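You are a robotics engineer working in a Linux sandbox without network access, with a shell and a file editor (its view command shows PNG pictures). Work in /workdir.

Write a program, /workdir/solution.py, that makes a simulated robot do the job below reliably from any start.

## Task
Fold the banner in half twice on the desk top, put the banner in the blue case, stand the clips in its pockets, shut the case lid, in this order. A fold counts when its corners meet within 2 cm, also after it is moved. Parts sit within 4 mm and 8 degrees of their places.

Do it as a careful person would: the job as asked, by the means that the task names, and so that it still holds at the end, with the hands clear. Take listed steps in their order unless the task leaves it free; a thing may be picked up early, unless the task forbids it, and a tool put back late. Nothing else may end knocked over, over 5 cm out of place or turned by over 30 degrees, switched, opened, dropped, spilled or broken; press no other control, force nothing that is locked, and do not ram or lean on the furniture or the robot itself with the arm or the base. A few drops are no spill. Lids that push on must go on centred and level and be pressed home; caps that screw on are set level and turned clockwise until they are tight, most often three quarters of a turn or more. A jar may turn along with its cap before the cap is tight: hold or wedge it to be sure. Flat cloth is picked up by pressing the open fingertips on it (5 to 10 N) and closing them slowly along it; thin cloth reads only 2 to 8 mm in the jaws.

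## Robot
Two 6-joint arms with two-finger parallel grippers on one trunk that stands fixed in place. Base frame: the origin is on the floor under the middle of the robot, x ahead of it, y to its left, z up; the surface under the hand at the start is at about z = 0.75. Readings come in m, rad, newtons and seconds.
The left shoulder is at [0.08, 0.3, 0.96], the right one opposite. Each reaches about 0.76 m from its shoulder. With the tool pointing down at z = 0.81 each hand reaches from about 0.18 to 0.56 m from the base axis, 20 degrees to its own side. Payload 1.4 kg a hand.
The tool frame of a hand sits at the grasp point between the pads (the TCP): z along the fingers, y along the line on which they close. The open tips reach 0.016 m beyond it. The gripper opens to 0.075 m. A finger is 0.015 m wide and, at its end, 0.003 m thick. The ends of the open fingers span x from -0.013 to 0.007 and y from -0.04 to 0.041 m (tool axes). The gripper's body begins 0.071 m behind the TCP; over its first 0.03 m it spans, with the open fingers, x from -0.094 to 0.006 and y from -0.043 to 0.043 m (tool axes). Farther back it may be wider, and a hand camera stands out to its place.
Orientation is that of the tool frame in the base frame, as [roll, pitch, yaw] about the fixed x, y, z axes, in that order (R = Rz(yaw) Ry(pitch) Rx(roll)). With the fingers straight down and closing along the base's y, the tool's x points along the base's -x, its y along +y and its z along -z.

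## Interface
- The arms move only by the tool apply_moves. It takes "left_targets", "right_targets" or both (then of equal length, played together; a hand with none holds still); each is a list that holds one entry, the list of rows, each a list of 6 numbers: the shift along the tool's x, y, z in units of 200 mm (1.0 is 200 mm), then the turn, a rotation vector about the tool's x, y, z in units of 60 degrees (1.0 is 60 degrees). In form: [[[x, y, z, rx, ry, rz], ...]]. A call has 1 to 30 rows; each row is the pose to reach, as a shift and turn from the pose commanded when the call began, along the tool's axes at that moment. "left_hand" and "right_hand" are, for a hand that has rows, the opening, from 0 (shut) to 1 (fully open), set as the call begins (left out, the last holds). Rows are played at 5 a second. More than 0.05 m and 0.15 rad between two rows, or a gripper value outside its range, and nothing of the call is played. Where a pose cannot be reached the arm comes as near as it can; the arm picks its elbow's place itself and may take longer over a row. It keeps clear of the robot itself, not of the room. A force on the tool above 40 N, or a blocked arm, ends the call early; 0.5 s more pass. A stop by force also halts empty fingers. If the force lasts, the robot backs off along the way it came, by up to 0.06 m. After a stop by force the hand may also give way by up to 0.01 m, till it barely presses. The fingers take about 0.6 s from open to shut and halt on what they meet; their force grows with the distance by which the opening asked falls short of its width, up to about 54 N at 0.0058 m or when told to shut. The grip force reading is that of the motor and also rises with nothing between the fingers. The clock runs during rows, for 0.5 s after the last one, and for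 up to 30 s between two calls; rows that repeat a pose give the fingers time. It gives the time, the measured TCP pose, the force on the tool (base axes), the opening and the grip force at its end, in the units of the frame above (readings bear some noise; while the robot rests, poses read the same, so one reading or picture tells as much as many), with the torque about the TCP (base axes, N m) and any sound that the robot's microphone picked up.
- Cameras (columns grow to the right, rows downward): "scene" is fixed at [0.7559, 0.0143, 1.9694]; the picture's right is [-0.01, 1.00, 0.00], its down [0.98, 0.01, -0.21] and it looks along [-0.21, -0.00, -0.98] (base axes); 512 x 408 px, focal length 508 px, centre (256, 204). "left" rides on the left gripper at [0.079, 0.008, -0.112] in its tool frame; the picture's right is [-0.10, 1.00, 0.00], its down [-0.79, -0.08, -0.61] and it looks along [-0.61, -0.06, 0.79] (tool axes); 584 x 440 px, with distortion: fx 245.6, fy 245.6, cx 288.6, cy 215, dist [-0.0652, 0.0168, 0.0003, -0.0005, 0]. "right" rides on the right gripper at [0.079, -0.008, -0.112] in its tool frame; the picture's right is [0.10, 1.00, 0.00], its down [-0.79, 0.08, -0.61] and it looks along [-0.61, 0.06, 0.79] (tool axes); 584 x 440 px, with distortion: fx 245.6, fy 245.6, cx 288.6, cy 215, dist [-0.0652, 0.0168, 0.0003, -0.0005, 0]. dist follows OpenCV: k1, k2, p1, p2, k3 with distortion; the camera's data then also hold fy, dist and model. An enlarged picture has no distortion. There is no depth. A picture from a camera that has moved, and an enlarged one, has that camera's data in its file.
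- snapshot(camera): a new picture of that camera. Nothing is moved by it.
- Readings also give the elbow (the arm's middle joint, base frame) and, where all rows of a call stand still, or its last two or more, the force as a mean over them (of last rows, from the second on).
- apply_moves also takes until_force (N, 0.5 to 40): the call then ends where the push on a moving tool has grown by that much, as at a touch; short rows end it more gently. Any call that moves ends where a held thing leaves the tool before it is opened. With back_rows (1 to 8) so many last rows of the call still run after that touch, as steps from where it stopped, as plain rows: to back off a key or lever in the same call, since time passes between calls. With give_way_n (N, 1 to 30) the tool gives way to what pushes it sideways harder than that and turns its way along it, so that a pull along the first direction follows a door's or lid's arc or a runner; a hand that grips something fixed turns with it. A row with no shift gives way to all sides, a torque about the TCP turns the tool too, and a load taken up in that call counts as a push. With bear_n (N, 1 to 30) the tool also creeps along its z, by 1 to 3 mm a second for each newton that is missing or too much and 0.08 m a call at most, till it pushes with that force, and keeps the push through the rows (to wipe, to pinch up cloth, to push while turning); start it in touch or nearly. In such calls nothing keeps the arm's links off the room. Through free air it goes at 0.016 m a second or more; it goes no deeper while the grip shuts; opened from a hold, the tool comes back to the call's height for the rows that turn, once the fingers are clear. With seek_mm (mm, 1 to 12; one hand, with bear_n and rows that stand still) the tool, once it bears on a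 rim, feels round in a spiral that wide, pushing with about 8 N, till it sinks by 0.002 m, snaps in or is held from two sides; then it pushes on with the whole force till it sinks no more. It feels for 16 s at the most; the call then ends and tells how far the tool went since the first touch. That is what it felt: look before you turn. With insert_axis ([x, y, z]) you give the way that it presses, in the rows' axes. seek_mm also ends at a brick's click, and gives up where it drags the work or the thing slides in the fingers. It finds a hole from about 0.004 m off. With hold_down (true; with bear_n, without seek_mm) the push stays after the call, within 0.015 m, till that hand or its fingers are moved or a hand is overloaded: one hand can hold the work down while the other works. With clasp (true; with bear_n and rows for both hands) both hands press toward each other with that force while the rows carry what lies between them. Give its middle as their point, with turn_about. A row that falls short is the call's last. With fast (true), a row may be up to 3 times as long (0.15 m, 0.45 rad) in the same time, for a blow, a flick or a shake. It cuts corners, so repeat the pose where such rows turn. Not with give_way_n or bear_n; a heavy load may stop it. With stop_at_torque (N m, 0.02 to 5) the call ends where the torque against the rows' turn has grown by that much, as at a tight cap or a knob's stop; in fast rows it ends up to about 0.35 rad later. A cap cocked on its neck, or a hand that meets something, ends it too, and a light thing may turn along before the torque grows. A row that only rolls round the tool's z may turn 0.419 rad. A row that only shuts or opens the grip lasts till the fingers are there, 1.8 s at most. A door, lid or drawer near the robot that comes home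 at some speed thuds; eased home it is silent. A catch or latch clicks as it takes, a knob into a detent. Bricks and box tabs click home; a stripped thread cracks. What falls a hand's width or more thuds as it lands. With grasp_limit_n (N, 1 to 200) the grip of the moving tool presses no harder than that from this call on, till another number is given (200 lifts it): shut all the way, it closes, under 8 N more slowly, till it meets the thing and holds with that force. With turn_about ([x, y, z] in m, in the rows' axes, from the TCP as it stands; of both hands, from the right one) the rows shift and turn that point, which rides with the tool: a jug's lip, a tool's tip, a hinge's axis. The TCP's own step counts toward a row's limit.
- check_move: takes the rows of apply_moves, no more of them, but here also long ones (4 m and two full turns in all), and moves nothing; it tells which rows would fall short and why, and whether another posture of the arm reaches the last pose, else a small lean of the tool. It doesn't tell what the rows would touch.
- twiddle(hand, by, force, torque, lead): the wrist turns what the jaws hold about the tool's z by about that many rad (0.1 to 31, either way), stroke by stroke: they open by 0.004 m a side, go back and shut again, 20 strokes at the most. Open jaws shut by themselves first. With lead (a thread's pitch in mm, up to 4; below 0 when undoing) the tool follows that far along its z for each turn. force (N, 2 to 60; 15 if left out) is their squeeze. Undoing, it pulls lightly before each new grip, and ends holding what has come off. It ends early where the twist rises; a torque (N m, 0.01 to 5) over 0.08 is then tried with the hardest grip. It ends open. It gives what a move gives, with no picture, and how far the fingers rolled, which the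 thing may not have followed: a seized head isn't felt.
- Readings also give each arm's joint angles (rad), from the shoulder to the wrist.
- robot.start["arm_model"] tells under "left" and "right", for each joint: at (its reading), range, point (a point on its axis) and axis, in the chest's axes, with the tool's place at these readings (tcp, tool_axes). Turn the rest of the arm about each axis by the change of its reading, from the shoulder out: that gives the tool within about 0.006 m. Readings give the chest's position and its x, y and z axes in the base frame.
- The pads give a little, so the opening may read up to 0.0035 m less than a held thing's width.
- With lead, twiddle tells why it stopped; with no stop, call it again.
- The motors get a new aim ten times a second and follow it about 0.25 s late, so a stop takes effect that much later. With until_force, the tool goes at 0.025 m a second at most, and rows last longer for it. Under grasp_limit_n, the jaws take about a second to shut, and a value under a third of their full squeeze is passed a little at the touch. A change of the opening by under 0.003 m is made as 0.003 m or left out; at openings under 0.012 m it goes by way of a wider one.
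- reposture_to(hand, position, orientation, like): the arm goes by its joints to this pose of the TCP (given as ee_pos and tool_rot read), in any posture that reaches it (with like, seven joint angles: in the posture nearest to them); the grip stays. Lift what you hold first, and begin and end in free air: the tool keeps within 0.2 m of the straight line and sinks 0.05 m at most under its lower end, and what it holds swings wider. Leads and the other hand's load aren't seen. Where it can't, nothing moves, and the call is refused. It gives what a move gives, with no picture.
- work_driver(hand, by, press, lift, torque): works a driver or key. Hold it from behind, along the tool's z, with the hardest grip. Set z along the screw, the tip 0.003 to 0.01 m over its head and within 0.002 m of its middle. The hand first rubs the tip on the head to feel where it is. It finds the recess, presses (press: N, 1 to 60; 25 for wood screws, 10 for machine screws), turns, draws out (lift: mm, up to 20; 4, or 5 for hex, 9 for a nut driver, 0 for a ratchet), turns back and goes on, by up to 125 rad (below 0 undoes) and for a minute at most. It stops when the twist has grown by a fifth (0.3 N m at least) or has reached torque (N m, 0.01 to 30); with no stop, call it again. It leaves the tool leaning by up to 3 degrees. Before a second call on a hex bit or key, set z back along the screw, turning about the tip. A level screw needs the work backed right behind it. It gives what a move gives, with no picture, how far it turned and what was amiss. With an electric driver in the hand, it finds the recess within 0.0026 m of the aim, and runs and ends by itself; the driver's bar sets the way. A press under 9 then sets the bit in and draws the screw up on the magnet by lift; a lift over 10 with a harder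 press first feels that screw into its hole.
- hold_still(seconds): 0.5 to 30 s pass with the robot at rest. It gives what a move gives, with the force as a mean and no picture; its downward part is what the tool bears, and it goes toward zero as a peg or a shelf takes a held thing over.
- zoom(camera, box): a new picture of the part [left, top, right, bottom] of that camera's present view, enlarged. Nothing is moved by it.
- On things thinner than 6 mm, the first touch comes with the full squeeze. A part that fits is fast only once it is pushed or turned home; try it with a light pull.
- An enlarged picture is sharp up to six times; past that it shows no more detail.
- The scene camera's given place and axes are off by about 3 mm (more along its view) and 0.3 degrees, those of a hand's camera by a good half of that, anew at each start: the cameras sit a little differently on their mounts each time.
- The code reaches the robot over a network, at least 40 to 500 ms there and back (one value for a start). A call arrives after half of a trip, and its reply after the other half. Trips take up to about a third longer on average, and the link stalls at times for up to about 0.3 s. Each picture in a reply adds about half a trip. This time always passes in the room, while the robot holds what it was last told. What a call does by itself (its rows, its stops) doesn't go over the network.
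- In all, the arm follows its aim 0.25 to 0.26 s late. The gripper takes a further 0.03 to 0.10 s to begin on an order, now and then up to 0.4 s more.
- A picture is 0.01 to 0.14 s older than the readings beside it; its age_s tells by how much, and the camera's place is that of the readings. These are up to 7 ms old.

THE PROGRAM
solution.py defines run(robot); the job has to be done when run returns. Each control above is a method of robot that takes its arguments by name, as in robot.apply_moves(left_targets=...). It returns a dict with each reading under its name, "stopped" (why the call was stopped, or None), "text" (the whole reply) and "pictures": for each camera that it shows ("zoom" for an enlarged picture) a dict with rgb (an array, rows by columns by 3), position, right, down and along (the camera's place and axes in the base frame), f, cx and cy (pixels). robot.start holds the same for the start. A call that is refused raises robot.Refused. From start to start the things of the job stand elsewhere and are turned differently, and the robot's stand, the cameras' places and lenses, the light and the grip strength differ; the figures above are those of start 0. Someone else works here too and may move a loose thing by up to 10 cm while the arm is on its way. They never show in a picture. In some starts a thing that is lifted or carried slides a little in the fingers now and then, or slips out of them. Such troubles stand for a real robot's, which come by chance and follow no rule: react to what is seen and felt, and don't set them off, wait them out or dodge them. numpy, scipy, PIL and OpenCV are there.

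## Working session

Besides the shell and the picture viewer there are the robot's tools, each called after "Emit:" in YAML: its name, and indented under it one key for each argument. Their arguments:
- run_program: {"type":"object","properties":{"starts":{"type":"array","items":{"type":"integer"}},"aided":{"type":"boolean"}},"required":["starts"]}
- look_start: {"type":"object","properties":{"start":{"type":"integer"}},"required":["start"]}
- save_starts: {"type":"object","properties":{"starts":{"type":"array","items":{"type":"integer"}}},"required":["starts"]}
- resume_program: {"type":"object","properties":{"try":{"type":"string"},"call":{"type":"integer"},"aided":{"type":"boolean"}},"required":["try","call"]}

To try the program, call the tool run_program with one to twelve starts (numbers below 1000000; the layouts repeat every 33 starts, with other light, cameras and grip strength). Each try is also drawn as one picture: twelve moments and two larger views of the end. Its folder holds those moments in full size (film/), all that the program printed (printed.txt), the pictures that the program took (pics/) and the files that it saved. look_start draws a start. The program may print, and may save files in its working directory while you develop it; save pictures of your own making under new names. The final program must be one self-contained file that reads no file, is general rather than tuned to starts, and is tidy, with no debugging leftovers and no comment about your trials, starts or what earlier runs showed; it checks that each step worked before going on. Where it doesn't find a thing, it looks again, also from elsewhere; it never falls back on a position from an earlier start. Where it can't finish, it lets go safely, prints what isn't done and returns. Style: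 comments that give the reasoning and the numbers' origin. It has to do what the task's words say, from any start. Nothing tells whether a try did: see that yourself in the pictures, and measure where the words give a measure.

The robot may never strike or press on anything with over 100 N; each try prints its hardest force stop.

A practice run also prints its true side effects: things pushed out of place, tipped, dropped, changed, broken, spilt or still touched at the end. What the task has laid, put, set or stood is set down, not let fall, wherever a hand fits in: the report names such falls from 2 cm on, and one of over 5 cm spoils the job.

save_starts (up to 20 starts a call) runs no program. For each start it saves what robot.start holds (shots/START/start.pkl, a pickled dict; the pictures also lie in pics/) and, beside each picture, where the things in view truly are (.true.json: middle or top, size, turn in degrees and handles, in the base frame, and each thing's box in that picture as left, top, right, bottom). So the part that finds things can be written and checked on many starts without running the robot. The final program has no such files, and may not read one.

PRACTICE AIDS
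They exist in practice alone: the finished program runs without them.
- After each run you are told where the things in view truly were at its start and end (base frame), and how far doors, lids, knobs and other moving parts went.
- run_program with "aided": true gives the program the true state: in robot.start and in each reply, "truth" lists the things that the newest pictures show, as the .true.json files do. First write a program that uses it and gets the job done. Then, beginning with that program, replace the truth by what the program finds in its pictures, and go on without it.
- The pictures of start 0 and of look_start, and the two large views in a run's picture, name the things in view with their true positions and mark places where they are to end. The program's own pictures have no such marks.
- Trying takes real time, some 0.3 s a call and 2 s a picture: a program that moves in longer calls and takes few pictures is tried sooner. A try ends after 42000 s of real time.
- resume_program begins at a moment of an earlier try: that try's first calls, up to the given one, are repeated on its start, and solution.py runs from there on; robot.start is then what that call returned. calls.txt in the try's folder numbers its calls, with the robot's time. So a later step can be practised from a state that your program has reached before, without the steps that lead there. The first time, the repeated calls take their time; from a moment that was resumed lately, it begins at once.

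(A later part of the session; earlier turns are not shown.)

```bash
cd /workdir && cat src/50_cloth.py src/55_spread.py
```

```text
# ---------------------------------------------------------------------------------------------
# Handling cloth
# ---------------------------------------------------------------------------------------------

PINCH_DEPTH = 0.02  # the arm gives about 0.4 N for each millimetre, so this presses with some 8 N
NARROW = np.radians(50)
LAYER = 0.002  # what each layer adds to a stack's height
HANG_BACK = 0.065  # the banner hangs this far before the place to which its lower edge is drawn


class Pinch:
    """A way for a hand to pinch the cloth at a tip of its outline.

    One fingertip stands on the cloth, the other on the desk just outside it. The hand follows inward as they close,
    so the first stays where it is and the second pushes all layers up between them.
    """

    def __init__(self, hand, tip, yaw, tilt, opening, stack):
        self.hand, self.tip, self.yaw, self.tilt, self.opening, self.stack = hand, tip, yaw, tilt, opening, stack
        closing = across(heading(yaw))
        self.closing = closing if closing @ tip.inward >= 0 else -closing
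        askew = np.arccos(min(self.closing @ tip.inward, 1))
        # Closing askew, the fingers stand farther in so that the inner one is still on the cloth.
        self.inset = (opening / 2 - 0.006 + 0.011 * askew * (tip.angle > NARROW)) * tip.inward
        self.sweep = self.closing * opening / 2 * min(1.0, np.sqrt(2) * np.cos(askew))
        self.cost, self.anchor = 0.0, None

    def pose(self, rise, shift=(0, 0), shut=0.0):
        """The pose with the fingertips this far above the desk, once the fingers have shut by that share."""
        # The inner fingertip stands higher by the stack, so that the outer one stays on the desk under all layers.
        lean = self.stack / max(self.opening * (1 - shut), 0.02)
        axes = turn(np.append(-across(self.closing), 0) * lean) @ tool(self.yaw, self.tilt)
        return at(self.tip.place + self.inset + shift + shut * self.sweep, rise) - TIP * axes[:, 2], axes


class Lane:
    """A strip of the desk along which the banner is drawn out; its trailing edge comes to rest at the origin."""

    def __init__(self, origin, slant):
        self.origin, self.slant = np.array(origin), slant
        self.ahead, self.left = heading(slant), across(heading(slant))

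    def point(self, ahead, left=0.0):
        return self.origin + ahead * self.ahead + left * self.left


class Grasp:
    """Both hands holding the banner side by side: their axes when the pair faces ahead, their span, the cloth's drop."""

    def __init__(self, axes, span, drop):
        self.axes, self.span, self.drop = axes, span, drop

    def poses(self, lane, ahead, height):
        return {hand: fingertips_at(hand, at(lane.point(ahead, SIDE[hand] * self.span / 2), height),
                                    yawed(lane.slant) @ self.axes[hand]) for hand in HANDS}

    def stations(self, far):
        """Ahead and height from the hang on: the lower edge grazes the desk, so it trails instead of tucking under."""
        return [(-HANG_BACK, self.drop + 0.03), (-0.015, self.drop - 0.02), (0.125, self.drop - 0.1),
                (far, max(self.drop - far - 0.01, 0.012))]


class ClothHands(Crew):
    """The moves that spreading, folding and stowing have in common."""

    def holds(self, hand):
        """Shut on nothing the jaws read 0; a single layer reads about 0.8 mm."""
        return 0.0004 < self.arms.gap(hand) < 0.025

    def look(self):
        self.park()
        views = map(self.eyes.banner, chain([None], self.other_views()))
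        view = next((view for view in views if view.found), None)
        if view is None:
            raise Trouble("the banner is not to be seen on the desk")
        dbg_view(view, self)
        return view

    def pinch_choices(self, hand, tip, slack=1.0, opening=0.04, layers=1, later=None):
        """The pinches that the arm can make at a tip, best first.

        slack tells how freely the closing line may be turned; later is a place and a turn to which the grip has to go.
        """
        out, choices = outward(hand, tip.place), []
        # A blunt tip is gathered from its point inward; a narrow one is simply taken between the fingers.
        best = bearing(tip.inward) + (np.pi / 2 if tip.angle > NARROW else 0)
        for off in np.radians(np.arange(-180, 180, 10)):
            yaw = out + wrap(best + off - out)
            if abs(yaw - out) > MOST_TWIST or abs(wrap(off, np.pi)) > 2 * slack:
                continue
            cost = abs(wrap(off, np.pi)) / slack + 0.2 * abs(yaw - out)
            if later:
                cost += 8 * max(0.0, abs(wrap(yaw + later[1] - outward(hand, later[0]))) - MOST_TWIST + 0.05)
            for tilt in np.arange(0, 0.81, 0.1):
                pinch = Pinch(hand, tip, yaw, tilt, opening, layers * LAYER)
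                if min(joint_room(hand, *pinch.pose(-0.015, shut=1)), joint_room(hand, *pinch.pose(0.04))) > 0.08:
                    pinch.cost = cost + tilt / 0.4
                    choices.append(pinch)
        return [pinch for pinch in sorted(choices, key=lambda pinch: pinch.cost)[:60]
                if self.case.clearance(hand, pinch.pose(0)) > 0.01 and off_trunk(hand, pinch.pose(0)) > 0.005
                and min(self.case.clearance(hand, pinch.pose(rise), walls=False) for rise in (0, 0.1)) > 0.03]

    @staticmethod
    def pair_of(left, right):
        """The best two of the hands' choices that leave room between the arms, or None."""
        for pair in sorted(product(left, right), key=lambda pair: pair[0].cost + pair[1].cost)[:900]:
            if all(between_arms({p.hand: p.pose(rise, shut=1) for p in pair}) > 0.012 for rise in (0, 0.05)):
                return pair
        return None

    def pinch(self, pinches, flat=False):
        """Make these pinches; one that comes up empty is made once more, larger. Returns whether all hold.

        On flat cloth the hand's own camera finds the corner anew, and each pinch notes where on the cloth it holds.
        """
        arms, open_hands = self.arms, list(pinches)
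        self.travel({p.hand: p.pose(0.04) for p in pinches}, {p.hand: p.opening for p in pinches}, 0.12, wait=1)
        for _ in range(2):
            for p in open_hands if flat else ():
                corner = self.eyes.corner(p.hand, p.tip, 0.025, p.stack)
                if corner is None:
                    return False
                p.tip = corner
            self._press_and_close(open_hands)
            open_hands = [p for p in open_hands if not self.holds(p.hand)]
            if not open_hands:
                return True
            for p in open_hands:
                vars(p).update(vars(Pinch(p.hand, p.tip, p.yaw, p.tilt, p.opening + 0.015, p.stack)))
                p.inset = p.inset + (0 if flat else 0.008) * p.tip.inward
            arms.follow({p.hand: [p.pose(0.04)] for p in open_hands}, 0.1, {p.hand: p.opening for p in open_hands}, wait=2)
        return False

    def _press_and_close(self, pinches):
        arms = self.arms
        arms.follow({p.hand: [p.pose(0.012)] for p in pinches}, 0.1, wait=1)
        # Going on the same way, the joints keep the same lag, so what is off here can be taken out on the way down.
        shifts = {p.hand: (p.pose(0.012)[0] - arms.pose(p.hand)[0])[:2] for p in pinches}
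        arms.follow({p.hand: [p.pose(-PINCH_DEPTH, shifts[p.hand])] for p in pinches}, 0.07)
        for p in pinches:
            p.anchor = fingertips(arms.pose(p.hand))[:2] + p.sweep
        dbg_pinch(self, pinches, 'press')
        steps = max(2, round(max(p.opening for p in pinches) / 0.02))
        for share in np.arange(1, steps + 1) / steps:
            arms.play({p.hand: [p.pose(-PINCH_DEPTH, shifts[p.hand], share)] for p in pinches},
                      {p.hand: p.opening * (1 - share) for p in pinches}, grasp_limit_n=30)
        dbg_pinch(self, pinches, 'shut')
        arms.follow({p.hand: [p.pose(0.025, shut=1)] for p in pinches}, 0.12)
        dbg_pinch(self, pinches, 'up')

    def let_go(self):
        """Set down what the hands hold, in the middle of the free desk if it hangs from them, and draw them back."""
        arms = self.arms
        holding = [hand for hand in HANDS if self.holds(hand)]
        if any(fingertips(arms.pose(hand))[2] > DESK_Z + 0.045 for hand in holding):
            self.park([hand for hand in HANDS if hand not in holding])
            paths = {}
            for hand in holding:
                place = np.array([self.edge + 0.17, self.case.place[1] + 0.38 + 0.1 * SIDE[hand]])
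                axes, height = tool(outward(hand, place)), arms.aim[hand][0][2] - DESK_Z
                paths[hand] = [fingertips_at(hand, at(place, share * height + 0.015), axes) for share in (0.8, 0.4, 0)]
            arms.follow(paths, 0.2)
        if holding:
            arms.grip(dict.fromkeys(holding, 0.04))
        self.park()

    def carry(self, stations, speed=0.2, **options):
        """Both hands through a list of pairs of poses. Returns whether both still hold."""
        stopped = self.arms.follow({hand: [station[hand] for station in stations] for hand in HANDS}, speed, **options)
        return not stopped and all(map(self.holds, HANDS))

    def span(self):
        return norm(fingertips(self.arms.pose("left")) - fingertips(self.arms.pose("right")))

    def lanes(self, width, rest, far, also=None, apart=0.035):
        """The lanes beside the case for a cloth this wide, those first in which the arms stretch least.

        also is a further place in the lane, as ahead and left, that the left hand will have to reach;
        apart is the least distance of the cloth from the case.
        """
        def strain(lane):
            reaches = [norm(lane.point(far, SIDE[hand] * (width / 2 - 0.024)) - ARM_ROOT[hand]) for hand in HANDS]
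            reaches += [norm(lane.point(*also) - ARM_ROOT["left"])] if also else []
            return sum(max(0.0, reach - 0.5)**2 for reach in reaches) + 0.03 * lane.slant**2 + 0.004 * lane.origin[1]

        beside = self.case.place[1] + CASE_HALF + apart
        return sorted((Lane([self.edge + rest + 0.1 * slant, beside + aside + width / 2 * np.cos(slant)], slant)
                       for slant in np.arange(0, 0.36, 0.05) for aside in np.arange(0, 0.55 - width, 0.01)), key=strain)

    def lane_for(self, grasp, lanes, stations):
        """The first of the lanes in which the right arm stays clear of case and lid."""
        def room(lane):
            poses = [grasp.poses(lane, *station)["right"] for station in stations]
            return min(min(self.case.clearance("right", pose, walls=False) - 0.03, self.case.clearance("right", pose) - 0.015)
                       for pose in poses)

        return next((lane for lane in lanes if room(lane) > 0), max(lanes, key=lambda lane: lane.origin[1]))

    def hang(self, grasp, lane):
        """Lift what both hands hold off the desk, turning the pair to face along the lane. Returns whether they hold."""
        left, right = (fingertips(self.arms.aim[hand]) for hand in HANDS)
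        middle, slant = (left + right) / 2, wrap(bearing(left - right) - np.pi / 2)
        goal, span = at(lane.point(-HANG_BACK), grasp.drop + 0.06), norm((left - right)[:2])
        stations = []
        for share in np.linspace(0, 1, 7)[1:]:
            # The pair turns before it is high, where the forearms would be in each other's way.
            turned = min(1.0, 1.5 * share)
            way = Lane((middle + (goal - middle) * share)[:2], slant + (lane.slant - slant) * turned)
            station = {}
            for hand, start in zip(HANDS, (left, right)):
                before = yawed(-slant) @ self.arms.aim[hand][1]
                axes = yawed(way.slant) @ turn(turn_between(before, grasp.axes[hand]) * turned) @ before
                place = way.point(0, SIDE[hand] * (span + (grasp.span - span) * share) / 2)
                station[hand] = fingertips_at(hand, np.append(place, start[2] + (goal[2] - start[2]) * share**0.8), axes)
            stations.append(station)
        return self.carry(stations, 0.25)

    def shake(self, swings):
        """A few jerks make layers that cling to each other fall open."""
        rows = {hand: [within_reach(hand, (self.arms.aim[hand][0] + swing * share, self.arms.aim[hand][1]))
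                       for share in (1, 1, 0, 0, 1, 1, 0, 0, 1, 0)] for hand, swing in swings.items()}
        self.arms.play_all(rows, wait=6)
        return all(map(self.holds, swings))

    def shake_out(self, lane):
        return self.shake({hand: np.append(0.05 * lane.ahead - 0.015 * SIDE[hand] * lane.left, -0.03) for hand in HANDS})
# ---------------------------------------------------------------------------------------------
# Spreading the banner out
# ---------------------------------------------------------------------------------------------

DIAGONAL = np.hypot(LONG, SHORT)
GRIP_INSET = 0.024  # a pinched corner is held about this far from both its edges


class Spreader(ClothHands):
    """Opens the heap out: by a corner, then by the diagonal, then by an edge.

    Each time the banner is hung and laid down again, the part that hung lowest lies nearest to the robot, and smooth.
    """

    def take_diagonal(self, view):
        """Hung by a corner, the banner's lowest point is the opposite one: lay that down and take it too."""
        arms = self.arms
        tips = sorted(view.tips or [view.tip_toward([-1, 0])], key=lambda tip: tip.angle - 5 * norm(tip.place - view.middle))
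        choices = [(choice, tip) for tip in tips[:4] for choice in self.pinch_choices("left", tip)[:1]]
        if not choices:
            return self.fetch(view)
        pinch, _ = min(choices, key=lambda c: 0.3 * c[0].cost + c[1].angle - 5 * norm(c[1].place - view.middle))
        if not self.pinch([pinch]):
            return False
        x, y = self.edge + 0.1, max(self.case.place[1] + 0.17, -0.15)
        path = [((pinch.tip.place + [x, y + 0.2]) / 2, 0.3), ((x, y), 0.52), ((x, y + 0.1), 0.43), ((x, y + 0.27), 0.28),
                ((x, y + 0.39), 0.19)]
        path = [fingertips_at("left", at(*station), tool(outward("left", station[0]))) for station in path]
        if arms.go("left", *path[:2], speed=0.3, wait=2) or not self.shake({"left": np.array([0.0, 0.05, -0.06])}):
            return False
        dbg_hung(self, 'single')
        if arms.go("left", *path[2:], speed=0.3) or not self.holds("left"):
            return False
        view = self.eyes.banner()
        dbg_view(view, self)
        if not view.found:
            return False
        return self.pinch_any(self.pinch_choices("right", view.tip_toward(unit(view.middle - path[-1][0][:2]) + [0, -1])))

    def pinch_any(self, choices):
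        return bool(choices) and self.pinch(choices[:1])

    def fetch(self, view):
        """With no tip in the left hand's reach, draw the banner nearer by any part of it."""
        for hand, toward in product(HANDS, ([-1, 0], [-1, 1], [-1, -1])):
            if self.pinch_any(self.pinch_choices(hand, view.tip_toward(toward))):
                point = fingertips(self.arms.aim[hand])
                self.arms.go(hand, fingertips_at(hand, point + [-0.05, 0, 0.2], tool(outward(hand, point))))
                break
        return False

    @staticmethod
    def upper_edges(view):
        """Laid by its diagonal the banner is two triangles, one on the other. The short and long edge of the upper one.

        Only the front is printed, so the upper triangle is the one whose apex looks like the part where both overlap.
        """
        left, right = view.tip_toward([0.3, 1]), view.tip_toward([0.3, -1])
        along = unit(left.place - right.place)
        toward, middle = across(along), (left.place + right.place) / 2
        front_on_top = view.printed([middle - 0.14 * along + 0.03 * toward, middle + 0.14 * along + 0.03 * toward,
                                     middle + 0.14 * toward]) > 0.04
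        best, most = [], -np.inf
        for apex in view.tips:
            height, offset = (apex.place - middle) @ toward, (apex.place - middle) @ along
            if height > 0.1:
                near, far = (left, right) if offset > 0 else (right, left)
                short = unit(near.place - apex.place)
                inward = across(short) * np.sign(across(short) @ (far.place - apex.place))
                front = view.printed([apex.place + a * short + b * inward for a, b in product((0.01, 0.09), (0.012, 0.05))]) > 0.06
                worth = 1.0 * (front == front_on_top) + 5 * height - abs(apex.angle - np.pi / 2)
                if worth > most:
                    edges = [(left, apex), (apex, right)]
                    best, most = edges if offset > 0 else edges[::-1], worth
        return best

    @staticmethod
    def clean_edge(view, lane, length):
        """The trailing edge's two corners if they are square, that far apart and joined by a straight outline, or None."""
        left, right = (view.tip_toward(side * lane.left - lane.ahead) for side in (1, -1))
        along = unit(left.place - right.place)
        corners = [view.corner(Tip.square(tip.place, -across(along) - side * along), 0.015) for tip, side in ((left, 1), (right, -1))]
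        if None in corners:
            return None
        bends = np.abs((view.stretch(corners[0].index, corners[1].index) - corners[0].place) @ across(along)).max()
        off = norm(corners[0].place - corners[1].place) - length
        log('edge', mm(corners[0].place), mm(corners[1].place), 'off', mm(off), 'bends', mm(bends), 'missing', mm([c.missing for c in corners]))
        return corners if -0.02 < off < 0.012 and bends < 0.015 and max(corner.missing for corner in corners) < 0.008 else None

    def take(self, edges):
        """Pinch the first of these pairs of tips that the hands can reach. Returns whether both hold."""
        for tips in edges:
            pair = self.pair_of(*(self.pinch_choices(hand, tip, layers=2) for hand, tip in zip(HANDS, tips)))
            if pair:
                return self.pinch(pair)
        return False

    def hang_and_lay(self, least):
        """Hang the banner taut, shake it and lay it out. Returns the lane and the length of what was held, or None.

        least is the shortest that this can be.
        """
        arms = self.arms
        slant = bearing(arms.aim["left"][0] - arms.aim["right"][0]) - np.pi / 2
        # Hands that point nearly along their arms take least room; a twisted grip does no harm at this stage.
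        axes = {hand: tool(np.clip(wrap(yaw_of(arms.aim[hand][1]) - slant) + 0.4 * SIDE[hand], -0.7, 0.7) - 0.4 * SIDE[hand])
                for hand in HANDS}
        drops = {SHORT: LONG - GRIP_INSET, LONG: SHORT - GRIP_INSET, DIAGONAL: LONG * SHORT / DIAGONAL}
        grasp = Grasp(axes, min(self.span() - 0.01, least - 0.09), drops[least])
        lane = self.lanes(least, 0.06, 0.2)[0]
        if not self.hang(grasp, lane):
            return None
        grasp.span = max(grasp.span, least - 0.14)
        # The arms are soft: where the hands no longer follow, the cloth is taut.
        while grasp.span < DIAGONAL + 0.02 and self.span() > grasp.span - 0.016 - 0.2 * (grasp.span <= least - 0.14):
            grasp.span += 0.025
            if not self.carry([grasp.poses(lane, -HANG_BACK, grasp.drop + 0.06)], 0.1):
                return None
        grasp.span = self.span() - 0.005
        held = min(drops, key=lambda length: abs(length - 2 * GRIP_INSET - grasp.span))
        log('taut', mm(grasp.span), 'held', held)
        grasp.drop, far = drops[held], 0.22
        stations = grasp.stations(far) + [(far, 0.012)]
        lane = self.lane_for(grasp, self.lanes(grasp.span + 2 * GRIP_INSET, 0.04 if held == DIAGONAL else 0.07, far), stations[-2:])
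        if not (self.carry([grasp.poses(lane, -HANG_BACK, grasp.drop + 0.07)]) and self.shake_out(lane)):
            return None
        dbg_hung(self, 'shaken')
        return (lane, held) if self.carry([grasp.poses(lane, *station) for station in stations], 0.17) else None

    def spread(self, rounds, make_room):
        """Returns the two near corners once a short side lies smooth there with the print upward, or None."""
        laid, repeats = None, 0
        for _ in range(rounds):
            if laid is None:
                make_room()
            view = self.look()
            lane, held = laid or (None, None)
            edges = []
            if held == DIAGONAL:
                edges, repeats = self.upper_edges(view), 0
            elif held and view.area > 0.055 and repeats < 3:
                corners = self.clean_edge(view, lane, held)
                if corners and held == SHORT and view.striped_edge(corners[0].place, corners[1].place):
                    return corners
                near = [view.tip_toward(side * lane.left - lane.ahead) for side in (1, -1)]
                far = [view.tip_toward(side * lane.left + lane.ahead) for side in (1, -1)]
                edges = [near] if held == SHORT else [(far[0], near[0]), (near[1], far[1])]
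                repeats += corners is None
            log('ROUND', 'edge' if edges else 'diagonal', held)
            holding = self.take(edges) if edges else self.take_diagonal(view)
            laid = self.hang_and_lay(SHORT if edges else DIAGONAL) if holding else None
            self.let_go()
        return None
```

```bash
cd /workdir && cat src/60_fold.py src/65_stow.py dev/dbg.py dev/e14.py; cat dev/b.sh
```

```text
# ---------------------------------------------------------------------------------------------
# Folding
# ---------------------------------------------------------------------------------------------


class Folder(Spreader):
    """Each fold: take an end by its corners, hang the banner, lay its lower half down, and bring the end back onto it."""

    def grasp_for(self, pinches, length, lane, free):
        """The grasp that keeps the pinches' yaw on the cloth, leaning apart or with the free hand turned as room requires."""
        left, right = pinches
        slant = bearing(left.anchor - right.anchor) - np.pi / 2
        span = norm(left.anchor - right.anchor) - 0.002
        drop = length - np.mean([(p.anchor - p.tip.place) @ heading(slant) for p in pinches])
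        twists = [0, -0.4, 0.4, -0.8, 0.8, -1.2, 1.2] if free else [0]
        best, most = None, -np.inf
        for twist, *leans in sorted(product(twists, *[(0, 0.2, 0.35, 0.5)] * 2), key=lambda way: abs(way[0]) + 2 * (way[1] + way[2])):
            grasp = Grasp({p.hand: tool(p.yaw - slant + twist * (p.hand == free), lean) for p, lean in zip(pinches, leans)}, span, drop)
            room = min(between_arms(grasp.poses(lane, *station)) for station in (grasp.stations(0.18)[0], (0.18, drop - 0.19), (0.03, 0.01)))
            if room > most:
                best, most = grasp, room
            if room > 0.015:
                break
        log('grasp', {h: (round(np.degrees(yaw_of(best.axes[h]))), round(float(np.arccos(-best.axes[h][2, 2])), 2)) for h in HANDS}, mm(most), 'span', mm(span), 'drop', mm(drop))
        return best

    def fold(self, tips, length, layers, lead):
        """Fold the banner by the end with these tips. Returns the lane and the lower corners as last seen, or None.

        The lead hand's corner is laid most exactly. After the first fold, the other hand holds no corner, only the fold.
        """
        width, half = norm(tips[0].place - tips[1].place), length / 2
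        free = OTHER[lead] if layers > 1 else None
        far = half - 0.015
        # The next step needs the left hand at the strip's right end, or the right one between packet and case.
        lanes = self.lanes(width, 0.07, far, apart=0.06) if free else self.lanes(width, 0.07, far, (GRIP_INSET, GRIP_INSET - width / 2), 0.09)
        turning = wrap(lanes[0].slant + np.pi / 2 - bearing(tips[0].place - tips[1].place))
        pinches = self.pair_of(*(
            self.pinch_choices(hand, tip, 1.2 if hand == free else 0.5, layers=layers,
                               later=(lanes[0].point(0.03, SIDE[hand] * width / 2), turning)) for hand, tip in zip(HANDS, tips)))
        if pinches is None or not self.pinch(pinches, flat=True):
            return None
        # Where the hands hold the cloth, from the lead hand's corner, in the axes of the held end.
        end = Lane(pinches[HANDS.index(lead)].tip.place, bearing(pinches[0].tip.place - pinches[1].tip.place) - np.pi / 2)
        anchors = {p.hand: ((p.anchor - end.origin) @ end.ahead, (p.anchor - end.origin) @ end.left) for p in pinches}
        grasp = self.grasp_for(pinches, length, lanes[0], free)
        stations = grasp.stations(far)[:3] + [(far, grasp.drop - half - 0.005), (0.62 * half, 0.55 * half), (0.075, 0.055)]
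        lane = self.lane_for(grasp, lanes, stations[3:] + [(0.02, 0.005)])
        log('lane', mm(lane.origin), round(lane.slant, 2), 'anchors', {h: mm(a) for h, a in anchors.items()})
        if not self.hang(grasp, lane):
            return None
        for attempt in range(3):
            if attempt and not (self.carry([grasp.poses(lane, 0.1, 0.6 * grasp.drop), grasp.poses(lane, -HANG_BACK, grasp.drop + 0.07)])
                                and self.shake_out(lane)):
                return None
            self.arms.grip(dict.fromkeys(HANDS, 0.0))
            dbg_hung(self, 'hang')
            if not self.carry([grasp.poses(lane, *station) for station in stations], [0.15] * 4 + [0.12] * 2):
                return None
            corners = self.lower_corners(grasp, lane, width, layers, free)
            if corners:
                break
        else:
            self.carry([grasp.poses(lane, 0.1, 0.015)])
            return None
        slant = lane.slant if free else bearing(corners["left"] - corners["right"]) - np.pi / 2
        end = Lane(corners[lead], slant)

        def over(short, height):
            places = {hand: end.point(ahead + short, left - 0.002 * SIDE[hand] * (hand != lead)) for hand, (ahead, left) in anchors.items()}
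            return {hand: fingertips_at(hand, at(places[hand], height), yawed(slant) @ grasp.axes[hand]) for hand in HANDS}

        if not self.carry([over(0.012, 0.028), over(0, 0.006 + 2 * layers * LAYER)], 0.06):
            return None
        self.arms.settle(HANDS, 0.0025, 2)
        dbg_release(self, 'down')
        self.arms.grip(dict.fromkeys(HANDS, 0.065))
        self.arms.follow({hand: [within_reach(hand, raised(self.arms.aim[hand], 0.05))] for hand in HANDS}, 0.1)
        dbg_release(self, 'open')
        return Lane(end.point(0, -SIDE[lead] * width / 2), slant), corners

    def lower_corners(self, grasp, lane, width, layers, free):
        """The trailing edge's corners as the hands' cameras see them, or None if one is tucked under or isn't found."""
        corners = {}
        for ahead in (0.075, 0.05, 0.1):
            if ahead != 0.075 and not self.carry([grasp.poses(lane, ahead, 0.055)], 0.1):
                return None
            for hand in HANDS:
                if hand != free and hand not in corners:
                    expected = Tip.square(lane.point(0, SIDE[hand] * width / 2), lane.ahead - SIDE[hand] * lane.left)
                    corner = self.eyes.corner(hand, expected, 0.06, layers * LAYER)
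                    if corner and corner.missing > 0.009:
                        return None
                    if corner:
                        corners[hand] = corner.place
            if len(corners) == (1 if free else 2):
                return corners if free or abs(norm(corners["left"] - corners["right"]) - SHORT) < 0.015 else None
        return None

    def fold_once(self, corners):
        """Short side onto short side. Returns the tips of the strip's right end if the corners meet, else None."""
        folded = self.fold(corners, LONG, 1, "right")
        self.let_go()
        if folded is None:
            return None
        (lane, lower), view = folded, self.look()
        upper = view.striped_edge(lower["left"], lower["right"])
        dbg_fold(self, 1)
        if not upper:
            return None
        misses = [top - lower[hand] for hand, top in zip(HANDS, upper)]
        # Once the strip hangs from its right end, a sideways miss there skews the fold and shows at the other end.
        misses.append(misses[1] + 2 * SHORT / LONG * (misses[1] @ lane.left) * lane.ahead)
        log('FOLD1 seen', mm(misses))
        if max(map(norm, misses)) > 0.04:
            return None
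        far = view.tip_toward(lane.ahead - lane.left)
        ends = [view.corner(Tip.square(place, ahead * lane.ahead + lane.left), 0.03) for place, ahead in ((lower["right"], 1), (far.place, -1))]
        log('ends', [e and mm(e.place) for e in ends])
        return None if None in ends else ends

    def fold_again(self, tips):
        """The strip's right end onto its left one. Returns whether the corners meet."""
        folded = self.fold(tips, SHORT, 2, "left")
        self.let_go()
        if folded is None:
            return False
        (lane, lower), view = folded, self.look()
        upper = view.striped_edge(lower["left"] + (SHORT / 2 - 0.01) * lane.ahead, lower["left"])
        log('FOLD2 seen', upper and mm(upper[1] - lower["left"]))
        dbg_fold(self, 2)
        return view.area < 0.045
# ---------------------------------------------------------------------------------------------
# Putting the banner in the case
# ---------------------------------------------------------------------------------------------

BAY_X = (DIVIDER_X[1] + CASE_INSIDE) / 2  # the middle of the banner's part of the case


class Stower(Folder):
    """Takes the packet by the first fold, far from the corners, and draws it over the case's wall."""

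    def stow(self):
        view = self.look()
        self.locate_case()
        arms, case = self.arms, self.case
        box = cv2.boxPoints(cv2.minAreaRect(view.line.astype(np.float32))).astype(float)
        box = box[np.argsort(box[:, 1])]
        side, length = box[:2].mean(0), norm(box[2:].mean(0) - box[:2].mean(0))
        inward = unit(box[2:].mean(0) - side)
        tip = Tip.square(side - 0.003 * inward, inward)
        slant = bearing(inward) - np.pi / 2
        # Fingers swung outward keep the wrist away from the lid.
        pinches = [Pinch("right", tip, slant, tilt, 0.07, 4 * LAYER) for tilt in np.arange(0.2, 0.8, 0.1)]
        pinch = next((p for p in pinches if joint_room("right", *p.pose(-0.015, shut=1)) > 0.08), None)
        log('STOW', mm(side), mm(length), round(slant, 2), pinch and pinch.tilt, pinch and mm(case.clearance("right", pinch.pose(0))))
        if pinch is None or not self.pinch([pinch]):
            return False
        dbg_hung(self, 'lifted')
        behind = length - (pinch.anchor - side) @ inward
        rest = length / 2 - behind

        def station(y, height, lean=0.2):
            axes = yawed(case.yaw) @ turn([lean, 0, 0]) @ tool(0, 0.25)
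            return fingertips_at("right", case.point([BAY_X, y, height]), axes)

        start = case.local(at(pinch.anchor, 0))[1]
        if self.variant:
            path = [station(max(start - 0.02, 0.2), 0.1), station(max(start - 0.02, 0.17), behind + 0.07, 0), station(0.115, behind + 0.06, 0),
                    station(0.105, behind + 0.01, 0), station(0.06, behind - 0.03), station(rest + 0.02, 0.05)]
        else:
            path = [station(max(start - 0.04, 0.19), 0.08), station(0.14, 0.095), station(0.08, 0.09), station(0.02, 0.065), station(rest - 0.01, 0.055)]
        for part in (path[:3], path[3:]):
            if arms.go("right", *part, speed=0.1, wait=1) or not self.holds("right"):
                return False
            dbg_hung(self, 'over'); self.eyes.from_hand("right")
        arms.go("right", station(rest, CASE_FLOOR + 0.012), speed=0.05)
        dbg_release(self, 'down')
        arms.play({"right": [station(rest - 0.012 * step, CASE_FLOOR + 0.014, 0.1) for step in (1, 2)]}, {"right": 0.06})
        arms.go("right", within_reach("right", raised(arms.aim["right"], 0.08)), speed=0.1)
        dbg_release(self, 'open')
        self.park()
        return self.stowed()

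    def stowed(self):
        """Whether the banner lies within the walls and clear of the pockets."""
        eyes = self.eyes
        self.locate_case()
        low, high = self.case.place - 0.2, self.case.place + [0.2, 0.3]
        view = BannerView(eyes.desk(low, high), low, high, 0.015)
        dbg_view(view, self)
        if not view.found:
            return False
        local = self.case.local(np.column_stack([view.line, np.zeros(len(view.line))]))
        log('STOWED x', mm([local[:, 0].min(), local[:, 0].max()]), 'y', mm([local[:, 1].min(), local[:, 1].max()]))
        dbg_fold(self, 3)
        return local[:, 0].min() > DIVIDER_X[0] - 0.003 and np.abs(local[:, :2]).max() < CASE_HALF
import time as _time, pickle as _pickle
_T0=_time.time()
_A=[None]
def log(*x):
    t=_A[0].state['time'] if _A[0] else 0
    with open('log.txt','a') as f: print(f"[{t}|{_time.time()-_T0:.0f}]",*x,file=f)
def thing(r,name): return [t for t in r.get('truth',[]) if t['name']==name]
def show(a,tag,hands=HANDS):
    _A[0]=a
    for h in hands:
        p,R=a.pose(h)
        log(tag,h[0],p.round(3),'err',np.round((p-a.aim[h][0])*1000).astype(int),np.round(np.degrees(turn_between(a.aim[h][1],R))).astype(int),'F',a.state[h+'_force'],'gap',a.gap(h),(a.state['stopped'] or '')[:90])
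def mm(v): return str(np.round(np.asarray(v)*1000).astype(int).tolist()).replace(' ','')
def corners(r):
    t=thing(r,'banner')
    return np.array(t[0]['own_corners']) if t else None
def ban(r,tag=''):
    t=thing(r,'banner')
    if t:
        C=np.array(t[0]['own_corners'])
        log('  ban',tag,mm(C-[0,0,.75]),t[0].get('lies_open'),mm(t[0]['top_z']-.75),mm([norm(C[i]-C[(i+1)%4]) for i in range(4)])); return C
def hung(s,tag):
    s.eyes.robot.snapshot(camera='scene'); C=corners(s.eyes.robot.last)
    if C is not None: log('  ',tag,'corners-left',mm((C-s.arms.pose('left')[0])/10))
def proj0(c,p):
    d=np.array(p)-c['position']; z=d@c['along']
    return np.array([c['cx']+c['f']*(d@c['right'])/z,c['cy']+c['f']*(d@c['down'])/z])
def zoom_at(robot,c,p,half):
    u=proj0(c,p); r=half*c['f']/((np.array(p)-c['position'])@c['along'])
    box=[max(0,int(u[0]-r)),max(0,int(u[1]-r)),min(512,int(u[0]+r)),min(408,int(u[1]+r))]
    return robot.zoom(camera='scene',box=box)
def lean(hand,p,yaw=None,tmin=0.0,room=0.2):
    o=outward(hand,p)
    for t in np.arange(tmin,1.5,0.05):
        R=tool(o if yaw is None else yaw,t,o)
        if joint_room(hand,np.array(p),R)>room: return np.array(p),R
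    log('unreachable',hand,p); return np.array(p),tool(o if yaw is None else yaw,0.6,o)
import re as _re
CAP=[400]
class TimeUp(BaseException): pass
class Spy:
    "keeps the truth of the last picture"
    def __init__(s,r): s.r=r; s.start=r.start; s.last=r.start; s.Refused=r.Refused; s.n=0; s.t=0; s.ex=''
    def __getattr__(s,k):
        f=getattr(s.r,k)
        def g(*a,**kw):
            out=f(*a,**kw); s.n+=1
            s.t=out.get('time',getattr(s,'t',0))
            if out.get('pictures'): s.last=out
            if out.get('stopped'): log('STOP',k,out['stopped'][:110])
            if k not in('snapshot','zoom'):
                ex=[l for l in out.get('text','').splitlines() if l.strip() and not _re.match(r'(time|left_|right_|chest|stopped)',l) and 'stopped in row' not in l and 'joints allow' not in l and 'stops so far' not in l]
                if ex and ' '.join(ex)!=getattr(s,'ex',''): s.ex=' '.join(ex); log('TEXT',s.n,s.ex[:330])
            if s.t>CAP[0]: raise TimeUp()
            return out
        return g
def run(robot):
    import traceback
    try: main(Spy(robot))
    except TimeUp: log('TIME UP')
    except Exception: log(traceback.format_exc()[-900:])
_N=[0]
def save_view(v,label=''):
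    im=np.ascontiguousarray(v.camera.sample(v.camera.rgb,v.chart.points)[...,::-1])
    px=lambda p:tuple(int(round(x)) for x in ((p-v.chart.low)/v.chart.cell)[::-1])
    if v.found:
        for p in v.line[::3]: cv2.circle(im,px(p),0,(0,255,0),-1)
        for t in v.tips:
            col=(0,255,255)
            for e in t.edges: cv2.line(im,px(t.place),px(t.place+e*0.02),col,1)
            cv2.putText(im,f'{np.degrees(t.angle):.0f}',px(t.place-0.016*t.inward),0,0.6,col,2)
    cv2.putText(im,label+f' A={v.area:.3f}',(3,im.shape[0]-8),0,0.7,(255,255,255),2)
    _N[0]+=1; cv2.imwrite(f'view{_N[0]:02d}.jpg',im)
CK={}
def checkpoint(tag,a,e,extra=None):
    A={k:v for k,v in vars(a).items() if k!='robot'}; A['state']={k:v for k,v in a.state.items() if k not in('pictures','truth')}
    E={k:v for k,v in vars(e).items() if k not in('robot','arms','overview','case','first_case')}
    ov=dict(vars(e.overview)); ov['rgb']=e.overview.rgb.shape
    _pickle.dump(dict(n=a.robot.n,A=A,E=E,ov=ov,case=vars(e.case),first=vars(e.first_case),extra=extra,t=a.robot.t),open(f'ck_{tag}.pkl','wb'))
    log('checkpoint',tag,a.robot.n)
def restore(robot):
    import base64
    cks=[_pickle.loads(base64.b64decode(v)) for v in CK.values()]
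    c=min(cks,key=lambda c:abs(c['t']-robot.start['time'])); log('restored',c['n'],c['t'],robot.start['time'])
    def mk(cls,d): o=cls.__new__(cls); vars(o).update(d); return o
    a=mk(Arms,c['A']); a.robot=robot; e=mk(Eyes,c['E']); e.robot,e.arms=robot,a
    e.overview=mk(Camera,c['ov']); e.overview.rgb=np.zeros(c['ov']['rgb'],np.uint8); e.case=mk(Case,c['case']); e.first_case=mk(Case,c['first'])
    robot.n=c['n']; _A[0]=a; robot.extra=c['extra']
    return a,e
def begin(robot):
    if CK and robot.start.get('time',1)>0: return restore(robot)
    a=Arms(robot); _A[0]=a; e=Eyes(robot,a)
    a.follow({k:[(a.aim[k][0]+[0,0,0.04],a.aim[k][1]),PARKED[k]] for k in HANDS},speed=0.4)
    Crew(a,e).locate_case(); calibrate(e); checkpoint('cal',a,e)
    return a,e
def start_no():
    import os,re
    return os.getcwd()
def which(robot):
    "layout number from the truth"
    b=thing(robot.start,'banner')[0]['own_corners'][0]
    return min(LAYOUTS,key=lambda k:norm(np.array(LAYOUTS[k])-b))
def tclips(robot): log('  true',[(t['centre'],t['yaw'],t['tilt']) for t in robot.last.get('truth',[]) if 'clip' in t['name'] or t['name']=='blue case'])
LAYOUTS={0: [0.41, 0.13, 0.774], 1: [0.371, 0.095, 0.752], 2: [0.264, 0.204, 0.766], 3: [0.355, 0.111, 0.76], 4: [0.384, 0.037, 0.776], 5: [0.43, -0.028, 0.779], 6: [0.461, 0.215, 0.751], 7: [0.455, 0.172, 0.764], 8: [0.339, 0.218, 0.768], 9: [0.455, 0.103, 0.768], 10: [0.451, 0.269, 0.766], 11: [0.374, 0.198, 0.764], 12: [0.416, 0.285, 0.763], 13: [0.463, 0.358, 0.768], 14: [0.434, 0.213, 0.751], 15: [0.409, 0.361, 0.765], 16: [0.43, -0.039, 0.76], 17: [0.359, 0.042, 0.765], 18: [0.434, 0.183, 0.754], 19: [0.412, 0.157, 0.77], 20: [0.351, 0.272, 0.754], 21: [0.394, 0.184, 0.766], 22: [0.449, 0.252, 0.764], 23: [0.359, 0.181, 0.765], 24: [0.354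, 0.311, 0.776], 25: [0.341, 0.253, 0.765], 26: [0.44, 0.336, 0.768], 27: [0.438, 0.376, 0.759], 28: [0.355, 0.179, 0.762], 29: [0.404, -0.034, 0.76], 30: [0.4, 0.203, 0.773], 31: [0.424, 0.162, 0.751], 32: [0.388, 0.235, 0.758]}
def dbg_view(v,s): save_view(v); ban(s.eyes.robot.last)
def dbg_hung(s,tag): hung(s,tag)
def dbg_corner(v,ex,c,hand):
    log('  corner',hand[0],'exp',mm(ex.place),'got',c and (mm(c.place-ex.place),mm(c.missing)))
    im=np.ascontiguousarray(v.camera.sample(v.camera.rgb,v.chart.points)[...,::-1])
    px=lambda p:tuple(int(round(x)) for x in ((p-v.chart.low)/v.chart.cell)[::-1])
    if v.found:
        for p in v.line[v.seen][::3]: cv2.circle(im,px(p),0,(0,255,0),-1)
    cv2.circle(im,px(ex.place),2,(255,255,0),-1)
    if c: cv2.circle(im,px(c.place),2,(0,0,255),-1)
    _N[0]+=1; cv2.imwrite(f'corner{_N[0]:02d}.jpg',im)
def dbg_pinch(s,ps,tag):
    a=s.arms
    for p in ps:
        q,R=a.pose(p.hand); t=fingertips((q,R))-fingertips(p.pose(0))
        p.note=(getattr(p,'note','') if tag!='press' else '')+f" {tag} {1000*t[:2]@p.closing:.0f},{1000*t[:2]@across(p.closing):.0f},{1000*t[2]:.0f}"
        if tag=='up': log('pinch',p.hand[0],mm(p.tip.place),f'ang {np.degrees(p.tip.angle):.0f} yaw {np.degrees(p.yaw):.0f} tilt {p.tilt:.1f} askew {np.degrees(np.arccos(min(1,p.closing@p.tip.inward))):.0f}',p.note,'gap',a.gap(p.hand))
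        if tag=='up': s.eyes.robot.snapshot(camera=p.hand)
def dbg_release(s,tag):
    a=s.arms
    for h in HANDS: s.eyes.robot.snapshot(camera=h)
    if tag=='down': log(' tips',[(mm(fingertips(a.pose(h))-[0,0,.75]),mm(a.pose(h)[0]-a.aim[h][0])) for h in HANDS]); ban(s.eyes.robot.last,'down')
def dbg_fold(s,n):
    C=corners(s.eyes.robot.last)
    if C is None: return
    if n==1:
        i=np.argsort(C[:,1]); log('FOLD1 true',mm(C[i[2]]-C[i[3]]),mm(C[i[0]]-C[i[1]]))
    else: log('FOLD2 true',mm(max(norm(p-q) for p in C for q in C)),mm(C-C.mean(0)))
    checkpoint(f'fold{n}',s.arms,s.eyes)
def dbg_pocket(s,pocket):
    T=s.eyes.robot.last.get('truth',[]); c=[t for t in T if t['name']=='blue case']
    cl=[t for t in T if 'clip' in t['name']]
    if cl:
        q=s.arms.pose('right')[0]; t=min(cl,key=lambda t:norm(np.array(t['centre'])-q))
        o=np.array(c[0]['centre'][:2]) if c else s.case.place
        log('    true',mm(np.array(t['centre'])-[o[0]+POCKET_X,o[1]+pocket,.769]),t['yaw'],t['tilt'],c and (c[0]['centre'][:2],c[0]['yaw']),'F',s.arms.state['right_force'])
def dbg_steps(s,pocket,steps):
    if not getattr(s,'stepwise',False): yield steps; return
    for part in (steps[:2],steps[2:3],steps[3:4],steps[4:]):
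        yield part
        if part[-1] is not steps[-1]: s.eyes.robot.snapshot(camera='right'); dbg_pocket(s,pocket)
def dbg_lid(s,tag,shift):
    s.eyes.robot.snapshot(camera='right'); a=s.arms
    log('lid',tag,'shift',mm(shift),'err',mm(a.pose('right')[0]-a.aim['right'][0]),'gap',a.gap('right'),a.state['right_force'],[(t['name'],t.get('now'),t.get('centre')) for t in s.eyes.robot.last.get('truth',[]) if t['name'] in('case lid','blue case')])
def main(robot):
    n=which(robot); a,e=begin(robot)
    clips,cloth,lid=ClipHands(a,e),Stower(a,e),LidHand(a,e)
    cloth.variant=n%2; clips.stepwise=n%3==0
    ok=False
    for attempt in range(2):
        corners=cloth.spread(6-2*attempt,clips.clear_lane)
        if not corners: break
        checkpoint('flat',a,e,corners)
        tips=cloth.fold_once(corners)
        if tips and cloth.fold_again(tips):
            ok=cloth.stow(); log('STOW RESULT',ok); break
        if a.state['time']>330: break
    cloth.let_go()
    if ok or n%2==0:
        checkpoint('clips',a,e)
        if not ok: clips.outline=e.banner().line[::5]
        clips.stand_clips(); tclips(robot); checkpoint('lid',a,e)
        lid.shut_lid(); log('DONE')
#!/bin/bash
cd /workdir; cat src/*.py dev/dbg.py dev/$1.py > solution.py; python3 -m py_compile solution.py && echo built
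```

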